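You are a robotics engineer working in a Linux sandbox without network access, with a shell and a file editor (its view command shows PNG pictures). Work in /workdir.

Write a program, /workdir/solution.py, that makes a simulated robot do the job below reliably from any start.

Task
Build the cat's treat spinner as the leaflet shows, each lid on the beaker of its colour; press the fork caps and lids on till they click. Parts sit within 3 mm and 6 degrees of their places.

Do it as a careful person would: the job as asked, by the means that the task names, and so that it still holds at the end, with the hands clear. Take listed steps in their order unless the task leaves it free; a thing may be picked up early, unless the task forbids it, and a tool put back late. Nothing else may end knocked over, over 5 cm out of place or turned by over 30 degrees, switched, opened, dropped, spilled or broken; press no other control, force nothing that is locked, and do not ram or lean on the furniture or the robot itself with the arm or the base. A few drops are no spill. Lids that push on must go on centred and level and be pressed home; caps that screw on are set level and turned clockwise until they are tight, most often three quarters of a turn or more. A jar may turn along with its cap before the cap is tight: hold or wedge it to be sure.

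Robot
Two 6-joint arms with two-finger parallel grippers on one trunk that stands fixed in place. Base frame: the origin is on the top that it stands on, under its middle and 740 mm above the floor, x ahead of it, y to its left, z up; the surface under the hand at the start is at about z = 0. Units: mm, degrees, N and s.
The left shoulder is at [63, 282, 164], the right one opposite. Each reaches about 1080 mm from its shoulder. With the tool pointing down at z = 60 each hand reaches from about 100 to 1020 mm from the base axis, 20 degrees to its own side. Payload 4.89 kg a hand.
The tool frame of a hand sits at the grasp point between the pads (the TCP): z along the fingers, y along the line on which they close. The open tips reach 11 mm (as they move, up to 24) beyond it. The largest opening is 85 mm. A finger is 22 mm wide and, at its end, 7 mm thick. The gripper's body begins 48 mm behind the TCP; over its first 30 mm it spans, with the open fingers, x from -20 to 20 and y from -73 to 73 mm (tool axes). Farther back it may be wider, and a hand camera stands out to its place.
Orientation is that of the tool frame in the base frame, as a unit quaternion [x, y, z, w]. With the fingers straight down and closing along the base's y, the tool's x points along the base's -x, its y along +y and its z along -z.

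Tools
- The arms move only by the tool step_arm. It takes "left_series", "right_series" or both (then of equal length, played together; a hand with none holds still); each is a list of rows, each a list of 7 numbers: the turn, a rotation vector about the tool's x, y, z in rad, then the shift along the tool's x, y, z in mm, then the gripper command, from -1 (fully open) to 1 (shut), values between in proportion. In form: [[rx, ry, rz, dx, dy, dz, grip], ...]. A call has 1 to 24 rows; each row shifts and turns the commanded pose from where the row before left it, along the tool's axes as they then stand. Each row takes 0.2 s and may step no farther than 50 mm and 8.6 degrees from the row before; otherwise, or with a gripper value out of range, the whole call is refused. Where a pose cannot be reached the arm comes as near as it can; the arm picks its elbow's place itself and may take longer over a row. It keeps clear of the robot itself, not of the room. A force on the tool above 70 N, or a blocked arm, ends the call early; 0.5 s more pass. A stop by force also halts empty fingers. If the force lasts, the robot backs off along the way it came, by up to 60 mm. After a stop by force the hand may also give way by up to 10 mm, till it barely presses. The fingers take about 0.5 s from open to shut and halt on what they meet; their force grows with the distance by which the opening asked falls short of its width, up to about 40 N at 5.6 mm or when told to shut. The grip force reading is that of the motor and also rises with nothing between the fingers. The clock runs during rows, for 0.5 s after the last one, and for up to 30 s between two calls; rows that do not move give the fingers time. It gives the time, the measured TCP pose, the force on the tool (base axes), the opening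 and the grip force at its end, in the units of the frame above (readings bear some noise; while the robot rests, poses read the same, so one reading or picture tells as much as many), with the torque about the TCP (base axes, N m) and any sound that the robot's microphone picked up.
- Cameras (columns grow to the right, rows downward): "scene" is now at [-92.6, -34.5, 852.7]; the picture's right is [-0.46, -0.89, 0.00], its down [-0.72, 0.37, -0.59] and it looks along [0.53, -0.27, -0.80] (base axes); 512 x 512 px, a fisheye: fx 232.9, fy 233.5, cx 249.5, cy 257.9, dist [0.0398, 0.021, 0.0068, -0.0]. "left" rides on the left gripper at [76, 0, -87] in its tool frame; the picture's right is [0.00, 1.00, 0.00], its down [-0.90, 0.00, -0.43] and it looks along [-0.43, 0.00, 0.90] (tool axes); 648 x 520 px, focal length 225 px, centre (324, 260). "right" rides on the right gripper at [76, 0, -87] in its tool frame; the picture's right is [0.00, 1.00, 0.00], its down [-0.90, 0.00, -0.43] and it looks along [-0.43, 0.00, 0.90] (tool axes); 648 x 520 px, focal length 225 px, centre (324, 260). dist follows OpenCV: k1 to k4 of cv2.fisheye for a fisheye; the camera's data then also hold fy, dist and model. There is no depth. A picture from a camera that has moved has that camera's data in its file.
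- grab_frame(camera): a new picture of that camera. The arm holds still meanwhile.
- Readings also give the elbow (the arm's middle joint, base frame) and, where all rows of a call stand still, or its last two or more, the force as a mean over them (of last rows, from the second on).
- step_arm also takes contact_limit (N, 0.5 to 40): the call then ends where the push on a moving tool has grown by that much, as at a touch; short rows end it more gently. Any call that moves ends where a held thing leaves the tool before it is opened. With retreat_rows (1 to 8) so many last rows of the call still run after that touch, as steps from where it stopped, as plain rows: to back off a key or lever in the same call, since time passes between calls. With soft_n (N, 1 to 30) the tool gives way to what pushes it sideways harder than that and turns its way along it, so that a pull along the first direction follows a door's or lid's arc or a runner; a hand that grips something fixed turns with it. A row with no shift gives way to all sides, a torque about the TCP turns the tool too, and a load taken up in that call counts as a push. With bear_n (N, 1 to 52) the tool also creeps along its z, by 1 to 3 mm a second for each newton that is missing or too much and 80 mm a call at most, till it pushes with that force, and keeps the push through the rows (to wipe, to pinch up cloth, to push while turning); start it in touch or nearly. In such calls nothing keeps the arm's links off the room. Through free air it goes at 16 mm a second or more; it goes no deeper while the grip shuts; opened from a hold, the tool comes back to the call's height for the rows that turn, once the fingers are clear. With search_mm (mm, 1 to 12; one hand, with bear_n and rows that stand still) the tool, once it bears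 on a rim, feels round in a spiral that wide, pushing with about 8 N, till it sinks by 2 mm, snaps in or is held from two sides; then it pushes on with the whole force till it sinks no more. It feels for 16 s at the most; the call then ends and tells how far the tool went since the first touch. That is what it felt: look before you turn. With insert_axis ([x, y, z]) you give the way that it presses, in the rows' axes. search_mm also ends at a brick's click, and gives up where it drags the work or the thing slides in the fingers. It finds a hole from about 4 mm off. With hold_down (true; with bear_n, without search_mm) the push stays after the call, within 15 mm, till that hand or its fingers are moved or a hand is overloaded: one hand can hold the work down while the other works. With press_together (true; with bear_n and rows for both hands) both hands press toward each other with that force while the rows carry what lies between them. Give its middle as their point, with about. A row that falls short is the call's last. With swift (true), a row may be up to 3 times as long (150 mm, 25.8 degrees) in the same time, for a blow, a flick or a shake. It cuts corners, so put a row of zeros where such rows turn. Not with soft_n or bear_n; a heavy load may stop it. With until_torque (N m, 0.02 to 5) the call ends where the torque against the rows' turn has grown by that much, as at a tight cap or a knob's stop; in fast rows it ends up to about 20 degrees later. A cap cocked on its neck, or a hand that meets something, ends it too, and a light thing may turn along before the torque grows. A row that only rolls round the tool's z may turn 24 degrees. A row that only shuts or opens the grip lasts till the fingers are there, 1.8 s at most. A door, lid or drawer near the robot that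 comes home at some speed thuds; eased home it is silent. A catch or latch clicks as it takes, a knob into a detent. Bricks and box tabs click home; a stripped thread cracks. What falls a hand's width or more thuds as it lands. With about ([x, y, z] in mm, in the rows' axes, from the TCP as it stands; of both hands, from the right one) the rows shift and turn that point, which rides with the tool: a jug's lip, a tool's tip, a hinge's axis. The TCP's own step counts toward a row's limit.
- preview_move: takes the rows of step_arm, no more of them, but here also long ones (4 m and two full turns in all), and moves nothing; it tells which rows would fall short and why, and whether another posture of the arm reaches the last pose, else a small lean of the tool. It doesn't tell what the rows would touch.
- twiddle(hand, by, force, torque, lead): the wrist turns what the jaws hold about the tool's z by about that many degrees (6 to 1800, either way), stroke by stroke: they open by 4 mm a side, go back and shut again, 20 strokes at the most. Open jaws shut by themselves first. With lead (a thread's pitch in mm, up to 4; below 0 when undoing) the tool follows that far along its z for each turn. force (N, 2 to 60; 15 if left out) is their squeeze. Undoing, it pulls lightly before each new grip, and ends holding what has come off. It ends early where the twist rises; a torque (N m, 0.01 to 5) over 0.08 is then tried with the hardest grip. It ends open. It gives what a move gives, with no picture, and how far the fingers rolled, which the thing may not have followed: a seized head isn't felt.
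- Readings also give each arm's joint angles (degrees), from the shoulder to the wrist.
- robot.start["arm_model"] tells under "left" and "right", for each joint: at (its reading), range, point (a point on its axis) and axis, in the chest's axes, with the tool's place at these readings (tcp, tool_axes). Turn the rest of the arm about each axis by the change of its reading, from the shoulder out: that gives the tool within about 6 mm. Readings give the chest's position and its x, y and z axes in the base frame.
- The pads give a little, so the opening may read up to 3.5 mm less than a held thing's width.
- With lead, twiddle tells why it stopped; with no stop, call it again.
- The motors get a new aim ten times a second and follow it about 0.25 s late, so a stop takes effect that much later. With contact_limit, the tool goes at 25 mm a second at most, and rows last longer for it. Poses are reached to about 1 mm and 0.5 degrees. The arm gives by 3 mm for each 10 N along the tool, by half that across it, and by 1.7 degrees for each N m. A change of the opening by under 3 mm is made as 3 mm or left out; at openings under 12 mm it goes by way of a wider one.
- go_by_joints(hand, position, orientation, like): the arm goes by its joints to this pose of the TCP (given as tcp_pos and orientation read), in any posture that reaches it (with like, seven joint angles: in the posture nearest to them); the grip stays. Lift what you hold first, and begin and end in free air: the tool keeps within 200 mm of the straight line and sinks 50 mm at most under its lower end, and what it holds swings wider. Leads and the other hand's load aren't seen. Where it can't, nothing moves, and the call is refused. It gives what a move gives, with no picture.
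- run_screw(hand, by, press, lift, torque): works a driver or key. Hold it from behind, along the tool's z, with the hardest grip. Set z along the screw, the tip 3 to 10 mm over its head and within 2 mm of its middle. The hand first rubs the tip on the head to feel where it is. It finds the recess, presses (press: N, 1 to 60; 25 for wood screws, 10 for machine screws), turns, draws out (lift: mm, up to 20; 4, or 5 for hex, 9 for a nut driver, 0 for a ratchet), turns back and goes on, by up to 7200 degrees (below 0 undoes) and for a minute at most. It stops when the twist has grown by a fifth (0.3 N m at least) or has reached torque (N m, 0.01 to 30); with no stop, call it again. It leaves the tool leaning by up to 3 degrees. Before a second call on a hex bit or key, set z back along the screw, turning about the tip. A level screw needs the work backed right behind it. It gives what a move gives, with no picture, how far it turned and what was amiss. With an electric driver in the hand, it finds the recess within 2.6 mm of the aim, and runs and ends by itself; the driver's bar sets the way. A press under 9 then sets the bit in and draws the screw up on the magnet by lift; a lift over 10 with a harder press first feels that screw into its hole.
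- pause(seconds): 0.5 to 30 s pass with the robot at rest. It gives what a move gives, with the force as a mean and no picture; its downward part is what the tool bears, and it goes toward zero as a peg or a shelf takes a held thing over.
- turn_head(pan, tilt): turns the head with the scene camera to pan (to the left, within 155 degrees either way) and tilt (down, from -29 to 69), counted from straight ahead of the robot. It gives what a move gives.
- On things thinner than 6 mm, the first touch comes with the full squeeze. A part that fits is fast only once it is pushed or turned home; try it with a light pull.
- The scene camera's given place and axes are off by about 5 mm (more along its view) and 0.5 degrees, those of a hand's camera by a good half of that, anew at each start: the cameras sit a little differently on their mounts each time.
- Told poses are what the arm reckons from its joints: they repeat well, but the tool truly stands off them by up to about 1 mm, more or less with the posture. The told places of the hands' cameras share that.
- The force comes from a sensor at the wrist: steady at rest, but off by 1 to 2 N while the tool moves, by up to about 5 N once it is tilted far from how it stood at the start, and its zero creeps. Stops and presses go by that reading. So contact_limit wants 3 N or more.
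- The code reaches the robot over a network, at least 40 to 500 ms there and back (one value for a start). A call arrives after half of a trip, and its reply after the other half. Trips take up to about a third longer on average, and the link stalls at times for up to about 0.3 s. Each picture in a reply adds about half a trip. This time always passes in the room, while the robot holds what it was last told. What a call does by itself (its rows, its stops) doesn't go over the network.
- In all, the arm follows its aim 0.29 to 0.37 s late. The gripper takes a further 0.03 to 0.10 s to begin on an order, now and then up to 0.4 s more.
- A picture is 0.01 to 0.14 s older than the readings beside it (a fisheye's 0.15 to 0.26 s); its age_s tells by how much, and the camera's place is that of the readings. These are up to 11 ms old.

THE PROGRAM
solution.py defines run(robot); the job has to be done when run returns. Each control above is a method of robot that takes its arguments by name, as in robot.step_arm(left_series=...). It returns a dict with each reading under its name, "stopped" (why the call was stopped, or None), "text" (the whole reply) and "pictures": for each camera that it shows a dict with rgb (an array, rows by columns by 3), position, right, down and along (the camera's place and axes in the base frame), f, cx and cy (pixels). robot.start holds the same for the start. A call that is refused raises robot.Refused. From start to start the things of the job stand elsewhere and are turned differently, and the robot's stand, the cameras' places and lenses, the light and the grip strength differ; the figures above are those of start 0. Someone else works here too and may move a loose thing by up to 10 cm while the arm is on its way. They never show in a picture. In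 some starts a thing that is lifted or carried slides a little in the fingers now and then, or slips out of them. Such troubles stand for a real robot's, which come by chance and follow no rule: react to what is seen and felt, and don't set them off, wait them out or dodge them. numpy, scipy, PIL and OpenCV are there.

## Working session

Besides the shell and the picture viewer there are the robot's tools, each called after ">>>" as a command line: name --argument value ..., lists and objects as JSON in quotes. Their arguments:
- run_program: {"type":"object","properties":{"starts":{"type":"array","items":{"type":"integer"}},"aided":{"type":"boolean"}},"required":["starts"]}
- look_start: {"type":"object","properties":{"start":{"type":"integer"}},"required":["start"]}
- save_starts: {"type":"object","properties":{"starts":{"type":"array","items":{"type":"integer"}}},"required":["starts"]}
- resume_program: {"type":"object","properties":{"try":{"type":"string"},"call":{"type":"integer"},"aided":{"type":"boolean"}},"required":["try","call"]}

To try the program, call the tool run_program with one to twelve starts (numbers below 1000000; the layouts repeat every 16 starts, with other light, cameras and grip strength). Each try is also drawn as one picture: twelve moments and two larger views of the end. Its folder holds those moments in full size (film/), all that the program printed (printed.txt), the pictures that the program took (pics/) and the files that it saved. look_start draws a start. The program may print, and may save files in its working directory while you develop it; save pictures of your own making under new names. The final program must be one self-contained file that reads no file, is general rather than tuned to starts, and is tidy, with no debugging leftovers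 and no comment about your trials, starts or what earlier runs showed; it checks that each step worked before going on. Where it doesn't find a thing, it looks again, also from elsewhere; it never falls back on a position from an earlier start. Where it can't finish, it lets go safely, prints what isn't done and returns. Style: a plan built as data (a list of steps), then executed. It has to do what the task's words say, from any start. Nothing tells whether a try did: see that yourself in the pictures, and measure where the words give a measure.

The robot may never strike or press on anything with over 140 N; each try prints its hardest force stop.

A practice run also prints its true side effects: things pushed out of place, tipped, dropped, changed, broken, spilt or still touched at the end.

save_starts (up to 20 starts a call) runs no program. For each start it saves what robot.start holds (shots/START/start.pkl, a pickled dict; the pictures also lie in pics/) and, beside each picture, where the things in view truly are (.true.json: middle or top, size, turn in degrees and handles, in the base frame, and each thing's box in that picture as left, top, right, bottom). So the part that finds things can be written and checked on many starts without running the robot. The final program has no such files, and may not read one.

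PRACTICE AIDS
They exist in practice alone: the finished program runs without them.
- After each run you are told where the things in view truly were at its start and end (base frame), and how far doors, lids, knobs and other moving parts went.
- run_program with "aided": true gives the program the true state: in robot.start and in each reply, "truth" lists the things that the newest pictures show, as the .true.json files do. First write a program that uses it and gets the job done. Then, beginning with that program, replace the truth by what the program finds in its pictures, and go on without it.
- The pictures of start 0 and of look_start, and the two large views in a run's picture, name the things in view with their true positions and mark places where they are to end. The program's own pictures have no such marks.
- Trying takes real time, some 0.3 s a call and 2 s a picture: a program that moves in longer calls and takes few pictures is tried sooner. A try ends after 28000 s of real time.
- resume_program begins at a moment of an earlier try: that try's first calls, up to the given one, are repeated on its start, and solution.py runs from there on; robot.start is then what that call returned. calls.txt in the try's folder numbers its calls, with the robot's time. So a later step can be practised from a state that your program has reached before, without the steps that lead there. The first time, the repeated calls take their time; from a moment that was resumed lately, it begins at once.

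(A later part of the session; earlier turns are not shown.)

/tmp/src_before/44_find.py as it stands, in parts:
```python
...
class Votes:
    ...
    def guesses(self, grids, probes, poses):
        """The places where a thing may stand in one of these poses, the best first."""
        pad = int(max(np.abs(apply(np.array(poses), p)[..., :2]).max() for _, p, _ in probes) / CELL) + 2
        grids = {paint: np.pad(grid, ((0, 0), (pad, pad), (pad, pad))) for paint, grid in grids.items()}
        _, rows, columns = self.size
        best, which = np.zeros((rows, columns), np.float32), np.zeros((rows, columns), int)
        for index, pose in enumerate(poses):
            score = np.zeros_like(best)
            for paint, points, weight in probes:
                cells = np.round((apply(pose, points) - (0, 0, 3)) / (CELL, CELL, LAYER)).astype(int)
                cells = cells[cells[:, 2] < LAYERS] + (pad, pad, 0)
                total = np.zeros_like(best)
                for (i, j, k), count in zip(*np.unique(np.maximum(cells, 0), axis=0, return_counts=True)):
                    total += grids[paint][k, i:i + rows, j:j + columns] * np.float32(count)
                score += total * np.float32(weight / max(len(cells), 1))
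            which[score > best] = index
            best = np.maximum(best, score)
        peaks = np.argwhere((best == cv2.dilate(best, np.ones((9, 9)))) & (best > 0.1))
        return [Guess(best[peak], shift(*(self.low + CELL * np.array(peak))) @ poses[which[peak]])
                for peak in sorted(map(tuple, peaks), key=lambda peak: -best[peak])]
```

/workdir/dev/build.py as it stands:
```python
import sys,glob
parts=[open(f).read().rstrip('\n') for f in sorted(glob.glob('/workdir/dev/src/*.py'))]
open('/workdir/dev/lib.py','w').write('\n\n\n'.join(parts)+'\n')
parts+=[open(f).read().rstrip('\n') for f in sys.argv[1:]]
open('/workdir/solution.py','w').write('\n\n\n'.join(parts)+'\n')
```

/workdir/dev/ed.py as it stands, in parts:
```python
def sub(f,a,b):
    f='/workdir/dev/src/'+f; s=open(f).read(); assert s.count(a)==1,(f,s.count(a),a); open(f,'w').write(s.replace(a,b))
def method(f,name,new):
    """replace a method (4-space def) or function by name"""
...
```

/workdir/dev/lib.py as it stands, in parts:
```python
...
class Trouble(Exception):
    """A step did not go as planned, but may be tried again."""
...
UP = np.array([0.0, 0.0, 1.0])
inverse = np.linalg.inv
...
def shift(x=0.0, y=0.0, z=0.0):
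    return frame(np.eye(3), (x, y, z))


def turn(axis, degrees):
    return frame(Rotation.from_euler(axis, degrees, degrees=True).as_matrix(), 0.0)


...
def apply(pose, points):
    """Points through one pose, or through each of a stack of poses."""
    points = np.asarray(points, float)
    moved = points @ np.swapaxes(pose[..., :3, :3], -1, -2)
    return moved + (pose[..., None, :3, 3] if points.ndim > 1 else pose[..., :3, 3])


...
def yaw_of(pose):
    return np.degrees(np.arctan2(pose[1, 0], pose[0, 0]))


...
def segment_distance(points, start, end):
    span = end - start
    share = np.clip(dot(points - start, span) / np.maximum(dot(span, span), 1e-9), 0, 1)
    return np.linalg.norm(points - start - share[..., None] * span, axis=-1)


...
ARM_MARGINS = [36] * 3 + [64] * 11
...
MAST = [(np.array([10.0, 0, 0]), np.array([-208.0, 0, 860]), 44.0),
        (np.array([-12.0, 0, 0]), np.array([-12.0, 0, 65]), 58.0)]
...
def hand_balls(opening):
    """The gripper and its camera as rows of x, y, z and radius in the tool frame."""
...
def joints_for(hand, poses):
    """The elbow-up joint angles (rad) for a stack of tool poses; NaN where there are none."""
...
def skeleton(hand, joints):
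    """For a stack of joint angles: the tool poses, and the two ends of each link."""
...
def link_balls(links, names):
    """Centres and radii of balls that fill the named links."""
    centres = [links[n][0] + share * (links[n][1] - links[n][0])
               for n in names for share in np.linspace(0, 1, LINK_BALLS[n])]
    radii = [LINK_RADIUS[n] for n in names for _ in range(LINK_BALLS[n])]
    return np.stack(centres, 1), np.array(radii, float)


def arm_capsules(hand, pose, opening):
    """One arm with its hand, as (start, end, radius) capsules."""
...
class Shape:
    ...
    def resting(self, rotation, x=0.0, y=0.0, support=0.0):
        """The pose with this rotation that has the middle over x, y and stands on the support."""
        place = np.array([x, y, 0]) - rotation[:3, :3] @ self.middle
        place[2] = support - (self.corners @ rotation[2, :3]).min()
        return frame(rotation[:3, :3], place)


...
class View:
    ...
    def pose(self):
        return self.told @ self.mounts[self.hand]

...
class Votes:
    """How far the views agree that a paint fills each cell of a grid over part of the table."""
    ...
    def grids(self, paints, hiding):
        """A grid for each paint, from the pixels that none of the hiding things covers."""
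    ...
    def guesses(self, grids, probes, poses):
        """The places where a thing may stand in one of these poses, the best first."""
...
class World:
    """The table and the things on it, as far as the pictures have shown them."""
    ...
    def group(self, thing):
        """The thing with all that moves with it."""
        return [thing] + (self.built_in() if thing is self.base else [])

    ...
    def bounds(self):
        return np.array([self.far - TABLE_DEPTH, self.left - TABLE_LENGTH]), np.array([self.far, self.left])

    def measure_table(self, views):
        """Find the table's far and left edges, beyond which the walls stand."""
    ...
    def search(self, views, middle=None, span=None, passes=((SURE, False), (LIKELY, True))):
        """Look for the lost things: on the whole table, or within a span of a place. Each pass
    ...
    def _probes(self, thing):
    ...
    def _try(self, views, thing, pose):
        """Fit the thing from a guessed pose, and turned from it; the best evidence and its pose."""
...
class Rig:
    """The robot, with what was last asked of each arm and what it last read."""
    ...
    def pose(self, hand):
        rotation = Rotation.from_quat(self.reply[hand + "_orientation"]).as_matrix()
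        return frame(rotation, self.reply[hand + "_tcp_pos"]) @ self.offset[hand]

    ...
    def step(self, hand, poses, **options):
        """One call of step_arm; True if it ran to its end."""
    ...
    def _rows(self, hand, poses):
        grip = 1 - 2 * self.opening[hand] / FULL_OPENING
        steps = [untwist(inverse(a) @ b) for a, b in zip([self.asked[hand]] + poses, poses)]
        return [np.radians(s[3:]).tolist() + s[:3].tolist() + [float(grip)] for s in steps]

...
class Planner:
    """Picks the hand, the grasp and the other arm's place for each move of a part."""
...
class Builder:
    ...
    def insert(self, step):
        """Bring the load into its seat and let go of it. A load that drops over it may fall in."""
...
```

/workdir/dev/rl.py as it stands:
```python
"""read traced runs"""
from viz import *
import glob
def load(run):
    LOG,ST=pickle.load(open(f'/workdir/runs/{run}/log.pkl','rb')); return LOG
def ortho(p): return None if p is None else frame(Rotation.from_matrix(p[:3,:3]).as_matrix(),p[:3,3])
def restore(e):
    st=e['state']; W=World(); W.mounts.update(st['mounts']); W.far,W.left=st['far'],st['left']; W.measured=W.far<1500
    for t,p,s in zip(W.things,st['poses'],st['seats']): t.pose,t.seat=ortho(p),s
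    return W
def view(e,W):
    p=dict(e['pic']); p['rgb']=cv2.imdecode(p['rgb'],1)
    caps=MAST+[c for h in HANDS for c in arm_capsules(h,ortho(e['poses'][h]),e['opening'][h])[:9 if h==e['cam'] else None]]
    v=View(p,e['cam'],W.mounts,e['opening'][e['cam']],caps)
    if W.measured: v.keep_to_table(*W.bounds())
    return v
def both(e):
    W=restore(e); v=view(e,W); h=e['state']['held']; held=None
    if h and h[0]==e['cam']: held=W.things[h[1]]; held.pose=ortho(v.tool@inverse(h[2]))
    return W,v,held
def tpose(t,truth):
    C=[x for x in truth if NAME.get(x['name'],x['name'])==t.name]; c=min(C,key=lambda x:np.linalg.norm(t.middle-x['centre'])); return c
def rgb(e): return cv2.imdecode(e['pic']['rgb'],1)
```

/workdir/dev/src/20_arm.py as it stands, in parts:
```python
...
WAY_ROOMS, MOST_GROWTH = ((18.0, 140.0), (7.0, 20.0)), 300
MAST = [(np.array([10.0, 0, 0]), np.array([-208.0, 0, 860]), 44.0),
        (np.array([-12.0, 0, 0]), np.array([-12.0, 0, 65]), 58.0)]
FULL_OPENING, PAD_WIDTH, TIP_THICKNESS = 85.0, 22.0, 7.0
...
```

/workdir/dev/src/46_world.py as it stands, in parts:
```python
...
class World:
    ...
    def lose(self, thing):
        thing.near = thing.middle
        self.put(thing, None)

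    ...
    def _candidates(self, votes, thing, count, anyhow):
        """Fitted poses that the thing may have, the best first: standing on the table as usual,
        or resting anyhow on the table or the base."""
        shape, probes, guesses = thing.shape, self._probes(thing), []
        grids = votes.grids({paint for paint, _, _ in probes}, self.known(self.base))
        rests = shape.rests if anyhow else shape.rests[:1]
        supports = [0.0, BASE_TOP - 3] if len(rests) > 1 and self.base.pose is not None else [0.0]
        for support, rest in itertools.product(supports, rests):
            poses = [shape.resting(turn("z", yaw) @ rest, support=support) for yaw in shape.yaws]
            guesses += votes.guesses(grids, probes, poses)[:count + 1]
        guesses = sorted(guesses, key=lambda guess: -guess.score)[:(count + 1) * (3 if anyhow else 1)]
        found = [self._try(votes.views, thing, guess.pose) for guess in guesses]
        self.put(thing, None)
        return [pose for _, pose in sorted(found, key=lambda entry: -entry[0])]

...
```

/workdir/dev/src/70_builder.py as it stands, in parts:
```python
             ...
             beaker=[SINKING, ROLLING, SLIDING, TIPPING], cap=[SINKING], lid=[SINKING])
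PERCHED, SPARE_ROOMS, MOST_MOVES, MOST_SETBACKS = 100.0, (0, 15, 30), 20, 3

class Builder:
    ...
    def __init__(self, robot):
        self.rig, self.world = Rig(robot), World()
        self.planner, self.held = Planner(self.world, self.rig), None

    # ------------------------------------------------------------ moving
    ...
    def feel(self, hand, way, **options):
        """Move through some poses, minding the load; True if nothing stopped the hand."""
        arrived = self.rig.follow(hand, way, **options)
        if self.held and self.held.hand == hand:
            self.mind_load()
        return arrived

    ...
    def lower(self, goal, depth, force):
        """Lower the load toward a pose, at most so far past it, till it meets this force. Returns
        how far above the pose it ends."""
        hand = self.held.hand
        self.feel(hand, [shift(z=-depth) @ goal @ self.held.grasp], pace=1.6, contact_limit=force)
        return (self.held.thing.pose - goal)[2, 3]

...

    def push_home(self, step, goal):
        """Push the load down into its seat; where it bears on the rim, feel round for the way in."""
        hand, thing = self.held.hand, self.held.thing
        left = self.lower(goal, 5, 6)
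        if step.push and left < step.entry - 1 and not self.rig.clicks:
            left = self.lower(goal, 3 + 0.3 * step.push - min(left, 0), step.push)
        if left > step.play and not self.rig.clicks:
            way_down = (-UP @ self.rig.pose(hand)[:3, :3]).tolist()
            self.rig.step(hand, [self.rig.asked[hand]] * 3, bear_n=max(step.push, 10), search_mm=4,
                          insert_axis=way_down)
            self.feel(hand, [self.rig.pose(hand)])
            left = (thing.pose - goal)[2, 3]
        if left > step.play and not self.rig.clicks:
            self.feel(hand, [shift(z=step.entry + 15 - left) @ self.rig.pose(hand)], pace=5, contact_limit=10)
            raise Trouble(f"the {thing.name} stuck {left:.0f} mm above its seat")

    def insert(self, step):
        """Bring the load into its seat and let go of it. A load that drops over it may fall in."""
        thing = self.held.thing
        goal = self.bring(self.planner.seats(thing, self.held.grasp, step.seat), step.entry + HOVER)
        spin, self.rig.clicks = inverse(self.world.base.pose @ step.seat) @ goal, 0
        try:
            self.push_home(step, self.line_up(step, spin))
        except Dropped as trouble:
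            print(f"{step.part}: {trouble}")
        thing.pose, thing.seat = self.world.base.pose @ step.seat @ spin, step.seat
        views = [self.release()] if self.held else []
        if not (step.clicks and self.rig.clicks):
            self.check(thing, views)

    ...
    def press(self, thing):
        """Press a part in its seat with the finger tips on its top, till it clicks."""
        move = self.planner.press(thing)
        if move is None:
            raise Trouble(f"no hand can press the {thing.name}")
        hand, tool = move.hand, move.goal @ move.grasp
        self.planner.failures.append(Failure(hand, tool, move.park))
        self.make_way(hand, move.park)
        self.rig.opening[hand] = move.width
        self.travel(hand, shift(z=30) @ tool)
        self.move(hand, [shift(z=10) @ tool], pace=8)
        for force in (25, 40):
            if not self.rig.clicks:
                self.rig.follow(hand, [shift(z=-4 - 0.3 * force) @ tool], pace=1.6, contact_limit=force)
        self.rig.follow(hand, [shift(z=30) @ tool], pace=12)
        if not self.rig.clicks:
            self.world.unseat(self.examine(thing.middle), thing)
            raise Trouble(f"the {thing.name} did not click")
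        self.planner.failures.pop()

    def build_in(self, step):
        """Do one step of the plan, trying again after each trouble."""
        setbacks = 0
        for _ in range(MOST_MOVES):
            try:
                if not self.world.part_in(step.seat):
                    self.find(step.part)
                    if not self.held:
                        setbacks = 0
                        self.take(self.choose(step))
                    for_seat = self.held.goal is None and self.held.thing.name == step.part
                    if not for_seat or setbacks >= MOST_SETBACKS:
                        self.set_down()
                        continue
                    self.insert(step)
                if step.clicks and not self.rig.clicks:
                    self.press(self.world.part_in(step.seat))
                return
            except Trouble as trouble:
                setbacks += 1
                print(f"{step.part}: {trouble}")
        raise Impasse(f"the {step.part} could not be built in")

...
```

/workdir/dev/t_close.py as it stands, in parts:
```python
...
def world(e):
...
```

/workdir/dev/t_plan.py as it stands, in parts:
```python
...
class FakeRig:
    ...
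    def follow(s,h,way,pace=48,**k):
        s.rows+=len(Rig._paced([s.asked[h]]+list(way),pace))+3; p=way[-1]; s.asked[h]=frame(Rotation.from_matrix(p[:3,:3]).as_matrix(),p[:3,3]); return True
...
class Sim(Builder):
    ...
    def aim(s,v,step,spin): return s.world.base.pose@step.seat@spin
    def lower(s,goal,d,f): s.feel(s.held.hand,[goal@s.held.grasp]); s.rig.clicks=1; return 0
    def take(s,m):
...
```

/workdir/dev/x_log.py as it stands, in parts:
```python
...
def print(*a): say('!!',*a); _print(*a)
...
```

```bash
cd /workdir; head -24 runs/037_start157/trace.txt | cut -c1-170; for s in 143 155 145 144 146 151 157 150; do echo "== $s snaps: $(grep -c snap runs/037_start$s/trace.txt) press: $(grep -c PRESS runs/037_start$s/trace.txt)"; done; cd dev; python3 - <<'E'
from rl import *
L=load('037_start157')
e=[x for x in L if x['name']=='take'][0]; W=restore(e); print(W.base.pose[:3,3].round(1),yaw_of(W.base.pose))
S=[x for x in L if x['name']=='survey']; print(len(S))
ims=[rgb(S[i])[:430] for i in (2,6,8,11)]
cv2.imwrite('/workdir/view/a.png',np.vstack([np.hstack(ims[:2]),np.hstack(ims[2:])])[...,::-1])
E
```

```text
survey 13 t=99 774.0 750.0 {'left': [0.5, 0.0, -0.9, -0.2, -0.3, -0.2], 'right': [0.2, -0.1, 4.9, -0.1, -0.1, 0.2]} lost []
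STEP trough call 32 pic 13 t=99
 take red beaker [203.7, -308.0, 40.0] left cost 2.1 tilt 15/14 park (30, 230, 580) relay [404.0, 100.0, 0.0]
   ref  15 [0.2, -0.4, -0.6, -0.0, 0.0, 0.2] ev 0.91/100 
   took: moved [0.6, 1.0] w 49.9
   load 16 [-0.4, -0.0, -0.0, 0.0, 0.3, -0.0] ev 0.82/100 
    . 52 [('contact_limit', 4)] touch  F [0.6, -0.1, 0.9] w 49.9 
   lower 4 -> [-0.6, -0.4, -0.1] clicks 0
   released 
 take upright [150.3, 264.7, 56.5] left cost 2.0 tilt 15/14 park (30, 230, 580) relay [284.0, 160.0, 0.0]
   ref  20 [0.4, -0.5, -0.6, 0.0, -0.0, -0.0] ev 0.76/26 
   took: moved [0.9, -0.7] w 17.9
   load 21 [0.0, -0.0, -1.0, -0.0, -0.0, -0.0] ev 0.87/21 
    . 73 [('contact_limit', 4)] touch  F [-0.3, 0.8, 1.8] w 17.9 
   lower 4 -> [0.5, 0.9, -0.5] clicks 0
   released 
 take trough [283.0, 557.7, 11.0] left cost 0.4 tilt 0/0 park (30, 230, 580) 
   ref  25 [-0.7, -0.4, 0.1, -0.0, -0.0, -0.0] ev 0.73/83 
   took: moved [-0.1, -2.2] w 49.9
   load 26 [0.1, -0.0, -0.4, 0.0, -0.1, -0.0] ev 0.89/78 
   aim base [0.7, 0.8, -0.1, 0.0, 0.0, 0.2] ev 0.86/100 host [0.0, 0.0] 
   load 27 [0.0, -0.0, -0.2, 0.0, -0.0, -0.0] ev 0.79/83 
   aim base [0.1, 0.1, -0.1, 0.0, -0.0, 0.0] ev 0.76/74 host [0.0, 0.0] 
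    . 97 [('contact_limit', 6)] touch  F [-0.1, 1.1, 2.9] w 49.9 
== 143 snaps: 7 press: 1
== 155 snaps: 7 press: 2
== 145 snaps: 7 press: 1
== 144 snaps: 7 press: 0
== 146 snaps: 7 press: 1
== 151 snaps: 7 press: 0
== 157 snaps: 7 press: 0
== 150 snaps: 7 press: 0
[206.1 -17.   -0. ] -33.95781516887428
13
```

View /workdir/view/a.png

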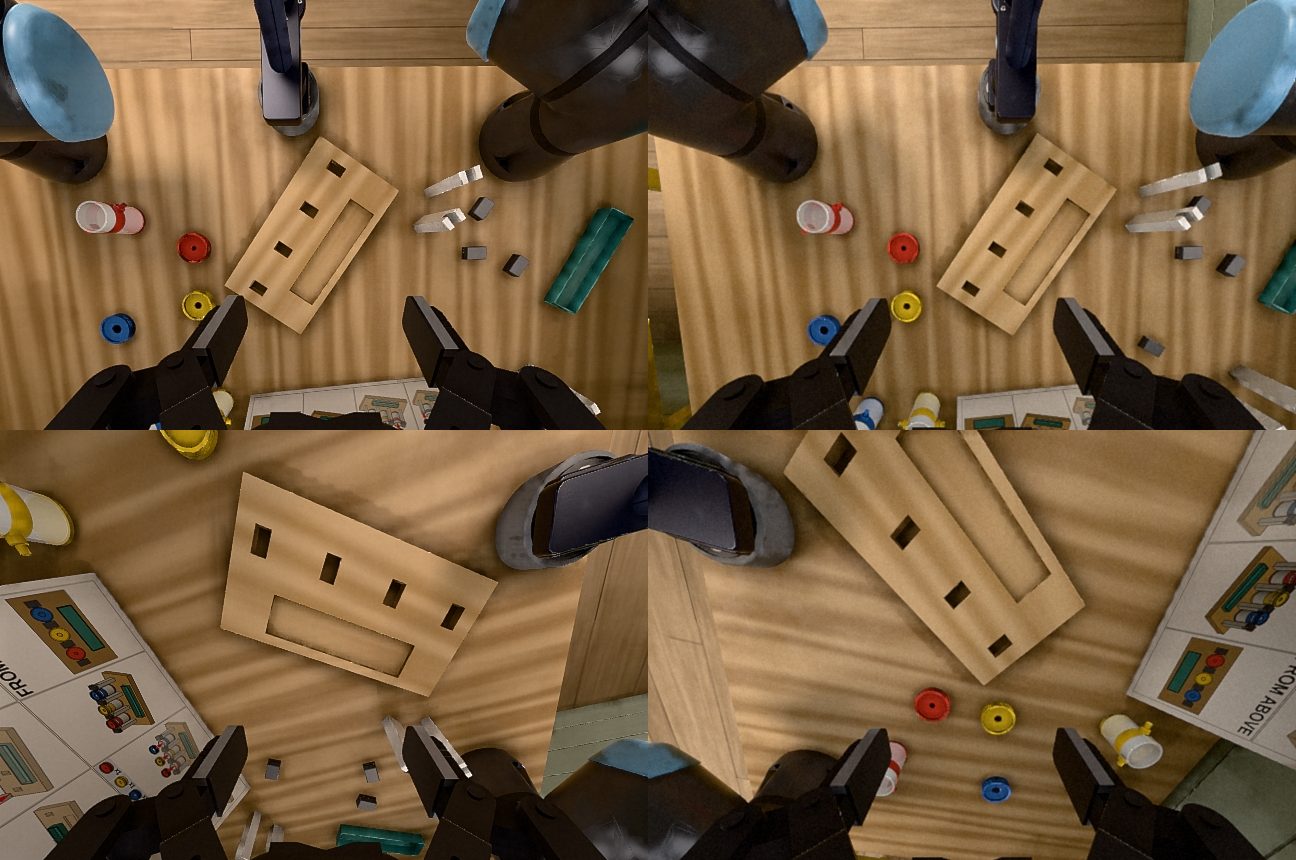

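```bash
cd /workdir && sed -n '25,32p' runs/037_start157/trace.txt | cut -c1-170; cd dev; cat > /tmp/t1.py <<'E'
import sys; sys.path.insert(0,'/workdir/dev')
from rl import *
import lib
L=[e for e in load(sys.argv[1]) if e['name']=='survey']
W=World(); V=[view(e,W) for e in L[:8]]; W.measure_table(V)
votes=Votes(V,*W.bounds()); t=W.base; pr=W._probes(t); g=votes.grids({p for p,_,_ in pr},[])
poses=[t.shape.resting(turn('z',y)) for y in t.shape.yaws]
for G in votes.guesses(g,pr,poses)[:5]:
    m,p=W._try(V,t,G.pose); print('%.3f'%G.score,G.pose[:2,3].round(),round(yaw_of(G.pose)),'->','%.2f'%m,p[:2,3].round(1),round(yaw_of(p),1))
E
timeout 200 python3 /tmp/t1.py 037_start157; echo; timeout 200 python3 /tmp/t1.py 031_start125; echo; timeout 200 python3 /tmp/t1.py 037_start143
```

```text
   lower 6 -> [0.4, 0.4, 6.9] clicks 0
    * 98 [('bear_n', 10), ('search_mm', 4)] stopped in row 3 (left hand): it sank and bears again, or is held from two sides; the commanded pose is now the measured one  
   released 
   sits trough [0.1, -2.1, -4.4, 1.2, -0.6, -0.1] ev 0.59/128
STEP upright call 102 pic 29 t=218
 take upright [507.3, 468.3, 56.5] left cost 0.1 tilt 0/0 park (30, 230, 580) 
   ref  31 [0.1, -0.5, 0.2, 0.0, -0.0, -0.0] ev 0.74/62 
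   took: moved [-0.6, -1.1] w 29.9
1.000 [204. -18.] -33 -> 0.74 [206.4 -18.2] -34.0
1.000 [204. -14.] -36 -> 0.73 [206.4 -18.1] -34.0
1.000 [236.  34.] 147 -> 1.08 [239.6  31.3] 146.0
1.000 [236.  38.] 147 -> 1.08 [239.6  31.4] 146.0
1.000 [240.  38.] 147 -> 1.08 [239.6  31.4] 146.0

0.760 [244.  34.] 144 -> 1.07 [240.   33.4] 145.9
0.759 [208. -14.] -36 -> 0.72 [207.4 -16.9] -34.0
0.628 [276. -66.] -36 -> 0.56 [277.7 -64.6] -34.2
0.618 [312. -18.] 144 -> 0.69 [309.9 -15.2] 145.9
0.578 [136.  30.] -33 -> 0.59 [133.7  31.1] -33.8

0.807 [  64. -150.] 177 -> 1.02 [  63.7 -153.2] 177.6
0.799 [  64. -210.] -3 -> 0.71 [  61.1 -213.4] -2.3
0.644 [ 148. -154.] 177 -> 0.60 [ 147.1 -156.5] 177.7
0.616 [ 148. -214.] -3 -> 0.51 [ 146.1 -216.9] -2.4
0.562 [ -20. -146.] 177 -> 0.71 [ -23.3 -149.8] 177.7
```

```bash
cd /workdir && grep -B8 -A14 "no way to \[ 187" runs/037_start151/trace.txt | grep -v "^   aim" | cut -c1-260; echo; grep -E "^   lower|snap|PRESS|^STEP cap|take cap|sits cap" runs/037_start143/trace.txt | sed -n '13,36p' | cut -c1-140
```

```text
 take cap [48.8, 237.5, 8.5] right cost 3.8 tilt 15/14 park (-50, 360, 400) 
   ref  82 [0.2, 0.1, -0.7, -0.0, -0.0, -0.0] ev 0.90/27 
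   took: moved [-1.1, 2.1] w 36.8
    * 311 [] None  F [-0.3, 1.0, -0.6] w 36.8 d as far as the arm can: row 1 (row 1: the arm would meet the robot's body; short by 10.0 mm and 3.0 degrees)
right joints allow a turn about the tool's z of: [70.0, -270.0]
chest position: [0.1, -0.1, 164.1]
chest axes: [[1.0, 0.0, 0.0], [0.0, 1.0, 0.0], [0.0, 0.0, 1.0]]
head pan, tilt: [4.8, 47.1]
!! cap: the right arm has no way to [ 187. -244.  205.]
    * 314 [] None  F [-0.5, 0.3, 0.7] w 36.8  as far as the arm can: row 1 (row 1: the arm would meet the robot's body; short by 10.0 mm and 7.0 degrees)
right joints allow a turn about the tool's z of: [100.0, -240.0]
chest position: [0.1, -0.1, 164.1]
chest axes: [[1.0, 0.0, 0.0], [0.0, 1.0, 0.0], [0.0, 0.0, 1.0]]
head pan, tilt: [4.8, 47.1]
!! cap: the right arm has no way to [ 420. -286.  400.]
!! cap: the right arm has no way to [ 420. -286.  400.]
    * 316 [] None  F [-0.8, 0.8, 0.4] w 36.8  as far as the arm can: row 1 (row 1: the arm would meet the robot's body; short by 13.0 mm and 8.0 degrees)
right joints allow a turn about the tool's z of: [100.0, -240.0]
chest position: [0.1, -0.1, 164.1]
chest axes: [[1.0, 0.0, 0.0], [0.0, 1.0, 0.0], [0.0, 0.0, 1.0]]
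head pan, tilt: [4.8, 47.1]
    * 318 [] None  F [0.0, 1.2, 0.5] w 36.8  as far as the arm can: row 1 (row 1: the arm would meet the robot's body; short by 10.0 mm and 7.0 degrees)
right joints allow a turn about the tool's z of: [100.0, -240.0]

   lower 4 -> [0.7, 1.1, 0.8] clicks 0
   lower 4 -> [-0.7, -0.2, 0.2] clicks 0
   lower 6 -> [0.7, 0.2, -0.4] clicks 0
STEP cap call 308 pic 83 t=615
 take cap [126.5, 15.3, 8.5] right cost 0.3 tilt 0/0 park (-25, 360, 400) 
   lower 6 -> [0.4, 0.6, 0.4] clicks 0
    * 328 [('contact_limit', 24)] touch snap F [0.6, -0.6, 2.3] w 36.7 
   lower 24 -> [0.3, 0.4, -0.8] clicks 1
STEP cap call 331 pic 89 t=651
 take cap [343.9, -55.1, 8.5] right cost 0.2 tilt 0/0 park (-25, 360, 400) 
   lower 6 -> [-0.1, 0.1, 3.6] clicks 0
   lower 24 -> [0.6, 0.2, 0.9] clicks 0
    * 352 [] None snap F [-0.3, 0.1, 0.5] w 50.8 
STEP cap call 354 pic 95 t=688
 take cap [308.5, -110.3, 8.5] right cost 0.5 tilt 0/0 park (-25, 360, 400) 
   lower 6 -> [0.0, -0.1, -0.2] clicks 0
    * 374 [('contact_limit', 24)] touch snap F [-0.2, -0.7, 2.6] w 36.7 
   lower 24 -> [0.2, 0.3, -1.1] clicks 1
STEP cap call 377 pic 101 t=726
 take cap [35.0, 173.9, 8.5] left cost 4.4 tilt 44/44 park (30, 230, 580) 
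   lower 6 -> [0.5, -0.8, 0.7] clicks 0
    * 398 [('contact_limit', 24)] touch snap F [-2.5, 0.7, 2.2] w 37.2 
   lower 24 -> [0.2, -1.3, -0.3] clicks 1
   lower 6 -> [0.1, 0.2, 5.0] clicks 0
```

```bash
cd /workdir && grep -A26 "no way to \[ 187" runs/037_start151/trace.txt | grep -E "^!!|^ take|^   (lower|released|load)|^    \*" | cut -c1-175 | tail -9; grep -l "meet the robot" runs/03*/trace.txt; cd dev; cat > /tmp/t2.py <<'E'
import sys; sys.path.insert(0,'/workdir/dev')
from rl import *
L=load('037_start151'); e=L[81]; print(e['name'],e['cam'],e['poses']['right'][:3,3].round(),e['poses']['left'][:3,3].round())
W=restore(e); pose=ortho(e['poses']['right']); other=ortho(e['poses']['left'])
caps=MAST+[(a,b,r+m) for (a,b,r),m in zip(arm_capsules('left',other,85),ARM_MARGINS)]
names=['mast','mastfoot','foot','column','housing','upper','elbow','forearm','w1','w2','w3','h','h','h','h','h']
for dz in (0,14,50,90,130,160):
    p=shift(z=dz)@pose; j=joints_for('right',[p]); poses,links=skeleton('right',j); out=[]
    for n in ('upper','elbow','forearm','wrist1','wrist2','wrist3'):
        c,r=link_balls(links,(n,))
        out+=[((segment_distance(c,a,b)-r-rr).min(),n,nm) for (a,b,rr),nm in zip(caps,names)]
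    B=hand_balls(37); out+=[((segment_distance(apply(p,B[:,:3]),a,b)-B[:,3]-rr).min(),'hand',nm) for (a,b,rr),nm in zip(caps,names)]
    print(dz,np.degrees(j[0]).round(),[(round(g),a,b) for g,a,b in sorted(out)[:4]])
E
timeout 100 python3 /tmp/t2.py
```

```text
!! cap: the right arm has no way to [ 420. -286.  400.]
!! cap: the right arm has no way to [ 420. -286.  400.]
    * 316 [] None  F [-0.8, 0.8, 0.4] w 36.8  as far as the arm can: row 1 (row 1: the arm would meet the robot's body; short by 13.0 mm and 8.0 degrees)
    * 318 [] None  F [0.0, 1.2, 0.5] w 36.8  as far as the arm can: row 1 (row 1: the arm would meet the robot's body; short by 10.0 mm and 7.0 degrees)
   load 83 [0.0, 0.0, -0.1, 0.0, 0.0, -0.0] ev 0.93/28 
   lower 4 -> [0.1, 0.4, -0.6] clicks 1
   released 
 take cap [292.0, 145.7, 8.5] right cost 0.3 tilt 0/0 park (-50, 360, 400) 
   load 88 [0.0, 0.0, 0.4, -0.0, 0.0, 0.0] ev 0.88/16 
runs/031_start119/trace.txt
runs/037_start151/trace.txt
take right [ 34. 237.  72.] [392. 611. 399.]
0 [ 86.  31.  94. 129. 105.  78.] [(16, 'wrist2', 'upper'), (19, 'hand', 'upper'), (20, 'hand', 'housing'), (20, 'wrist3', 'upper')]
14 [ 86.  30.  93. 127. 105.  78.] [(12, 'wrist2', 'upper'), (16, 'hand', 'upper'), (16, 'wrist3', 'upper'), (18, 'hand', 'housing')]
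50 [ 86.  28.  91. 122. 105.  78.] [(3, 'wrist2', 'upper'), (6, 'hand', 'upper'), (7, 'wrist3', 'upper'), (10, 'wrist1', 'upper')]
90 [ 86.  25.  88. 117. 105.  78.] [(-6, 'wrist2', 'upper'), (-5, 'hand', 'upper'), (-3, 'wrist3', 'upper'), (0, 'wrist1', 'upper')]
130 [ 86.  23.  85. 112. 105.  78.] [(-18, 'wrist3', 'elbow'), (-15, 'hand', 'upper'), (-15, 'wrist2', 'upper'), (-14, 'wrist3', 'upper')]
160 [ 86.  22.  82. 108. 105.  78.] [(-42, 'wrist3', 'elbow'), (-35, 'wrist2', 'elbow'), (-23, 'hand', 'upper'), (-22, 'wrist2', 'upper')]
```

```bash
cd /workdir && sed -n '304,320p' runs/037_start151/calls.txt | tr '\n' ';'; cat > dev/x_near.py <<'E'
import re
def run(robot):
    robot.start=robot.pause(seconds=0.5); rig=Rig(robot); rig.opening['right']=0
    pose=rig.pose('right'); other=rig.pose('left'); print(pose[:3,3].round(),other[:3,3].round(),robot.start['right_joint angles'])
    caps=MAST+[(a,b,r+m) for (a,b,r),m in zip(arm_capsules('left',other,85),ARM_MARGINS)]
    names=['mast','mastfoot','foot','column','housing','upper','elbow','forearm','w1','w2','w3','h','h','h','h','h']
    def gaps(p):
        j=joints_for('right',[p]); poses,links=skeleton('right',j); out=[]
        for n in ('upper','elbow','forearm','wrist1','wrist2','wrist3'):
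            c,r=link_balls(links,(n,)); out+=[((segment_distance(c,a,b)-r-rr).min(),n,nm) for (a,b,rr),nm in zip(caps,names)]
        B=hand_balls(37); out+=[((segment_distance(apply(p,B[:,:3]),a,b)-B[:,3]-rr).min(),'hand',nm) for (a,b,rr),nm in zip(caps,names)]
        return np.degrees(j[0]).round().tolist(),[(int(g),a,b) for g,a,b in sorted(out)[:3]]+[(int(g),a,b) for g,a,b in sorted(out) if b=='mast'][:1]
    print('now',gaps(pose))
    for d,yaw in [((0,0,1),0),((0,-1,1),0),((-1,-1,1),0),((1,-1,1),0),((-1,0,1),0),((1,0,.5),0),((0,1,.3),0),((0,-1,.4),0),((0,-.3,.3),4),((0,-.3,.3),-4),((-1,-1,.4),0),((1,-1,.4),0)]:
        way=[shift(*(np.array(d)*8*k))@pose@turn('z',yaw*k) for k in range(1,25)]
        t=robot.preview_move(right_series=rig._rows('right',way))['text']; m=re.search(r'row (\d+): ([^;]*)',t)
        if m: k=int(m.group(1)); print(d,yaw,'row',k,m.group(2)[-22:],*gaps(way[k-1]))
        else: print(d,yaw,'ok',min(gaps(w)[1][0] for w in way))
E
python3 dev/build.py dev/x_near.py
```

```text
304 489.5 s step_arm;305 491.6 s step_arm;306 493.5 s step_arm;307 493.7 s grab_frame;308 495.5 s step_arm;309 512.9 s step_arm;310 514.4 s step_arm;311 515.4 s step_arm;312 516.5 s step_arm;313 541.2 s step_arm;314 542.3 s step_arm;315 543.4 s step_arm;316 574.4 s step_arm;317 575.5 s step_arm;318 586.5 s step_arm;319 587.5 s step_arm;320 598.7 s step_arm;
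```

>>> resume_program --try "037_start151" --call 309

```text
start 151: the program ran to its end; ended at 517 s after 13 calls; force stops 0; side effects: ts cap3 is still touched; picture: runs/038_start151/film.png
truly, at the start (base frame, mm): spinner base middle [230.0, -121.0, 14.0], turned 84.0 degrees; treat trough middle [404.0, 191.0, 11.0], turned -97.0 degrees; upright middle [289.0, 139.0, 57.0], turned -10.0 degrees; upright middle [270.0, 339.0, 57.0], turned 170.0 degrees; upright middle [256.0, 287.0, 57.0], turned -83.0 degrees; upright middle [314.0, 410.0, 57.0], turned -36.0 degrees; red beaker middle [396.0, -231.0, 40.0], turned -56.0 degrees; yellow beaker middle [389.0, -368.0, 40.0], turned 82.0 degrees; blue beaker middle [429.0, -491.0, 40.0], turned -105.0 degrees; fork cap middle [202.0, 142.0, 9.0], turned -68.0 degrees; fork cap middle [518.0, 269.0, 9.0], turned 142.0 degrees; fork cap middle [405.0, 41.0, 9.0], turned -48.0 degrees; fork cap middle [48.0, 238.0, 9.0], turned 8.0 degrees; red lid middle [428.0, -122.0, 8.0], turned -23.0 degrees; yellow lid middle [339.0, -512.0, 8.0], turned 5.0 degrees; blue lid middle [201.0, -394.0, 8.0], turned -147.0 degrees
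truly, at the end (base frame, mm): spinner base middle [230.0, -121.0, 14.0], turned 84.0 degrees; treat trough middle [275.0, -125.0, 31.0], turned -96.0 degrees; upright middle [204.0, -75.0, 66.0], turned 84.0 degrees; upright middle [195.0, -161.0, 66.0], turned -96.0 degrees; upright middle [213.0, 10.0, 66.0], turned -96.0 degrees; red beaker middle [191.0, -204.0, 91.0], turned 84.0 degrees; yellow beaker middle [200.0, -119.0, 91.0], turned 84.0 degrees; blue beaker middle [209.0, -32.0, 91.0], turned -96.0 degrees; fork cap middle [204.0, -75.0, 125.0], turned -96.0 degrees; fork cap middle [195.0, -162.0, 125.0], turned 84.0 degrees; fork cap middle [213.0, 10.0, 125.0], turned 84.0 degrees; fork cap middle [16.0, 234.0, 147.0], turned 9.0 degrees; red lid middle [428.0, -122.0, 8.0], turned -23.0 degrees
[ 12. 233. 167.] [391. 611. 399.] [87.9, 24.9, 0.0, 88.2, 115.9, 104.8, 79.0]
now ([88.0, 25.0, 88.0, 116.0, 105.0, 79.0], [(0, 'wrist1', 'upper'), (5, 'forearm', 'upper'), (14, 'wrist2', 'upper'), (35, 'wrist2', 'mast')])
(0, 0, 1) 0 row 6 uld meet the other arm [88.0, 23.0, 84.0, 109.0, 105.0, 79.0] [(-18, 'wrist3', 'elbow'), (-11, 'wrist1', 'upper'), (-11, 'wrist2', 'elbow'), (39, 'wrist2', 'mast')]
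(0, -1, 1) 0 row 7  meet the robot's body [88.0, 15.0, 93.0, 111.0, 105.0, 79.0] [(-8, 'wrist2', 'mast'), (0, 'wrist1', 'mast'), (9, 'wrist3', 'elbow'), (-8, 'wrist2', 'mast')]
(-1, -1, 1) 0 row 7  meet the robot's body [93.0, 17.0, 91.0, 109.0, 105.0, 84.0] [(-25, 'wrist2', 'mast'), (-15, 'wrist1', 'mast'), (36, 'wrist1', 'upper'), (-25, 'wrist2', 'mast')]
(1, -1, 1) 0 row 9 uld meet the other arm [80.0, 11.0, 96.0, 112.0, 104.0, 71.0] [(-34, 'wrist2', 'upper'), (-28, 'wrist3', 'upper'), (-26, 'wrist3', 'elbow'), (31, 'wrist2', 'mast')]
(-1, 0, 1) 0 row 10 uld meet the other arm [95.0, 24.0, 77.0, 102.0, 105.0, 86.0] [(-13, 'wrist1', 'upper'), (-10, 'wrist1', 'elbow'), (-3, 'forearm', 'upper'), (30, 'wrist2', 'mast')]
(1, 0, 0.5) 0 row 7 uld meet the other arm [83.0, 23.0, 87.0, 114.0, 104.0, 74.0] [(-46, 'wrist2', 'upper'), (-41, 'wrist3', 'upper'), (-41, 'hand', 'upper'), (59, 'wrist2', 'mast')]
(0, 1, 0.3) 0 row 6 uld meet the other arm [88.0, 30.0, 78.0, 111.0, 105.0, 79.0] [(-48, 'wrist1', 'upper'), (-43, 'forearm', 'upper'), (-9, 'wrist3', 'elbow'), (82, 'wrist2', 'mast')]
(0, -1, 0.4) 0 row 7  meet the robot's body [88.0, 17.0, 96.0, 116.0, 105.0, 79.0] [(-13, 'wrist2', 'mast'), (-4, 'wrist1', 'mast'), (26, 'wrist2', 'upper'), (-13, 'wrist2', 'mast')]
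(0, -0.3, 0.3) 4 row 22  meet the robot's body [88.0, 16.0, 93.0, 111.0, 105.0, 167.0] [(-6, 'wrist2', 'mast'), (1, 'wrist1', 'mast'), (4, 'hand', 'upper'), (-6, 'wrist2', 'mast')]
(0, -0.3, 0.3) -4 row 22  meet the robot's body [88.0, 16.0, 93.0, 111.0, 105.0, -9.0] [(-6, 'wrist2', 'mast'), (1, 'wrist1', 'mast'), (7, 'hand', 'upper'), (-6, 'wrist2', 'mast')]
(-1, -1, 0.4) 0 row 7  meet the robot's body [93.0, 18.0, 94.0, 113.0, 105.0, 84.0] [(-25, 'wrist2', 'mast'), (-15, 'wrist1', 'mast'), (45, 'wrist1', 'upper'), (-25, 'wrist2', 'mast')]
(1, -1, 0.4) 0 ok (-21, 'wrist2', 'upper')
```

```bash
cd /workdir && python3 - <<'E'
import sys; sys.path.insert(0,'/workdir/dev')
from ed import *
sub('44_find.py','''        peaks = np.argwhere(''','''        best += 0.01 * cv2.GaussianBlur(best, (0, 0), 2)  # A level top then has only one peak.
        peaks = np.argwhere(''')
sub('46_world.py','''        shape, probes, guesses = thing.shape, self._probes(thing), []
''','''        shape, probes, guesses = thing.shape, self._probes(thing), []
        count += 5 if thing is self.base else 1  # The row of sockets also fits when turned or shifted.
''')
sub('46_world.py','''votes.guesses(grids, probes, poses)[:count + 1]''','''votes.guesses(grids, probes, poses)[:count]''')
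sub('46_world.py','''[:(count + 1) * (3 if anyhow else 1)]''','''[:3 * count if anyhow else count]''')
sub('20_arm.py','''MAST = [(np.array([10.0, 0, 0]), np.array([-208.0, 0, 860]), 44.0),
''','''MAST = [(np.array([10.0, 0, 0]), np.array([-66.0, 0, 300]), 44.0),
        (np.array([-66.0, 0, 300]), np.array([-208.0, 0, 860]), 53.0),
''')
method('70_builder.py','push_home','''    def push_home(self, step, goal):
        """Push the load down into its seat; where it bears on the rim, feel round for the way in."""
        hand, thing = self.held.hand, self.held.thing
        left = self.lower(goal, TOO_DEEP + 2, 6)
        if step.push and left < step.entry - 1 and not self.rig.clicks:
            left = self.lower(goal, 3 + 0.3 * step.push - min(left, 0), step.push)
        if left > step.play and not self.rig.clicks:
            way_down = (-UP @ self.rig.pose(hand)[:3, :3]).tolist()
            self.rig.step(hand, [self.rig.asked[hand]] * 3, bear_n=max(step.push, 10), search_mm=4,
                          insert_axis=way_down)
            self.feel(hand, [self.rig.pose(hand)])
            left = (thing.pose - goal)[2, 3]
        self.clicked = self.rig.clicks > 0
        if not (self.clicked or -TOO_DEEP < left <= step.play):
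            self.feel(hand, [shift(z=step.entry + 15 - left) @ self.rig.pose(hand)], pace=5, contact_limit=10)
            if left < 0:
                self.world.lose(self.world.base)
            raise Trouble(f"the {thing.name} stopped {left:+.0f} mm from the height of its seat")
''')
sub('70_builder.py','''PERCHED, SPARE_ROOMS, MOST_MOVES, MOST_SETBACKS = 100.0, (0, 15, 30), 20, 3''','''PERCHED, TOO_DEEP, SPARE_ROOMS = 100.0, 12.0, (0, 15, 30)
MOST_MOVES, MOST_SETBACKS = 20, 3''')
sub('70_builder.py','''        self.planner, self.held = Planner(self.world, self.rig), None
''','''        self.planner = Planner(self.world, self.rig)
        self.held = None  # The move whose part is in the fingers.
        self.clicked = False  # Whether the last part clicked while it was being pushed.
''')
sub('70_builder.py','''        spin, self.rig.clicks = inverse(self.world.base.pose @ step.seat) @ goal, 0
''','''        spin = inverse(self.world.base.pose @ step.seat) @ goal
        self.rig.clicks, self.clicked = 0, False
''')
sub('70_builder.py','''            if not self.rig.clicks:
                self.rig.follow(hand, [shift(z=-4 - 0.3 * force) @ tool], pace=1.6, contact_limit=force)
''','''            self.rig.follow(hand, [shift(z=-4 - 0.3 * force) @ tool], pace=1.6, contact_limit=force)
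            if self.rig.clicks:
                break
''')
sub('70_builder.py','''                if step.clicks and not self.rig.clicks:
                    self.press''','''                if step.clicks and not self.clicked:
                    self.press''')
E
grep -n "MAST\|ARM_MARGINS" dev/src/*.py | cut -c1-150; sed -i 's/s.rig.clicks=1; return 0/s.rig.clicks=1; return 0/' dev/t_plan.py; python3 dev/build.py dev/x_log.py; timeout 100 python3 dev/smoke.py; timeout 100 python3 /tmp/t1.py 037_start157; (timeout 400 python3 dev/t_plan.py 0 1 2 3 4 5 6 7 > /tmp/a.txt 2>&1 &); timeout 400 python3 dev/t_plan.py 8 9 10 11 12 13 14 15 > /tmp/b.txt 2>&1; sleep 5; cat /tmp/a.txt /tmp/b.txt
```

```text
dev/src/20_arm.py:19:ARM_MARGINS = [36] * 3 + [64] * 11
dev/src/20_arm.py:23:MAST = [(np.array([10.0, 0, 0]), np.array([-66.0, 0, 300]), 44.0),
dev/src/60_planner.py:91:        capsules = MAST + [(a, b, radius + margin) for (a, b, radius), margin in zip(other, ARM_MARGINS)]
dev/src/70_builder.py:113:        capsules = MAST + [capsule for h in HANDS for capsule in
smoke ok
1.006 [204. -14.] -36 -> 0.73 [206.4 -18.1] -34.0
1.006 [236.  34.] 147 -> 1.08 [239.6  31.3] 146.0
0.755 [132.  34.] -36 -> 0.61 [134.6  30.1] -33.9
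0.755 [276. -62.] -33 -> 0.57 [277.2 -65.9] -34.0
0.755 [168.  86.] 144 -> 0.72 [168.7  79.8] 146.0
0 7s rows 1398 | tt l15 | uu l | uu l | uu l | uu l | rb l | yb r | bb r | cc r | cc r | cc l | cc l | rl l | yl l15 | bl l
1 8s rows 1543 | tt r22R r | uu r | uu r | uu r | uu r45 | rb r | yb r | bb r | cc r | cc r | cc r | cc r | rl r | yl l | bl l
2 13s rows 1557 | tt l | uu l | uu l | uu l | uu l | rb r | yb r30R r | bb r | cc r | cc r | cc l | cc l45 | rl l | yl l | bl l
3 7s rows 1386 | tt l | uu l | uu l | uu l30 | uu l15 | rb l | yb r | bb r | cc r | cc r | cc r | cc l | rl r | yl r | bl l15
4 11s rows 1645 | tt r | uu r | uu r | uu r | uu l | rb l | yb r | bb l30R l | cc l | cc l | cc l | cc l15 | rl l | yl l | bl r
5 7s rows 1481 | tt l15 | uu l | uu l | uu l15 | uu l | rb l | yb l | bb r | cc l | cc l | cc l | cc l30 | rl l | yl l15 | bl r
6 16s rows 1519 | tt l | uu l | uu l | uu l | uu l30 | rb l | yb l | bb l | cc l | cc l30 | cc l45 | cc r30 (4s) | rl r15 | yl l | bl r
7 27s rows 1568 | tt l | uu l | uu l | uu l | uu l15 | yb l | bb r30 | rb r | cc r | cc r | cc l | cc r15 [the right arm has no way to [ 13. 232. 154.]] l45 (4s) | yl l30 | bl l15 | rl r
8 6s rows 1383 | tt l | uu l | uu l | uu l | uu l | rb r | yb r | bb r | cc r | cc r | cc l | cc l | rl r15 | yl r30 | bl r
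9 8s rows 1452 | tt l | uu r | uu r | uu r | uu r | rb r | yb r | bb r | cc r | cc r | cc r | cc l | rl r30 | yl l | bl r
10 5s rows 1215 | tt l | uu l | uu l | uu l | uu l | rb r | yb r | bb r | cc r | cc r | cc r | cc r | rl r15 | yl r MISSING
11 6s rows 1251 | tt r | uu l | uu l | uu l MISSING | rb r | yb r | bb r | cc r | cc r | cc r15 MISSING | rl r15 | yl r | bl r
12 9s rows 1406 | tt l | uu l | uu l | uu r15 | uu r30 | rb r | yb r | bb r | cc r | cc r | cc r | cc r | rl r | yl l | bl l
13 21s rows 1651 | tt l15R (8s) l15R l | uu l | uu l | uu l | uu l | rb l | yb l | bb l | cc l | cc l15 | cc l15 | cc r15R l | rl l | yl l | bl l
14 9s rows 1526 | tt l15R l | uu l | uu l | uu l | uu l | rb r30 | yb r | bb r | cc l | cc l | cc l | cc r | rl r | yl l15 | bl l
15 43s rows 1855 | tt r | uu r | uu r | uu r | uu l15 (8s) | bb lR (9s) r | rb r | yb r15R r15R (4s) r | cc r | cc r | cc r | cc l45 | bl r | rl r30 | yl r
```

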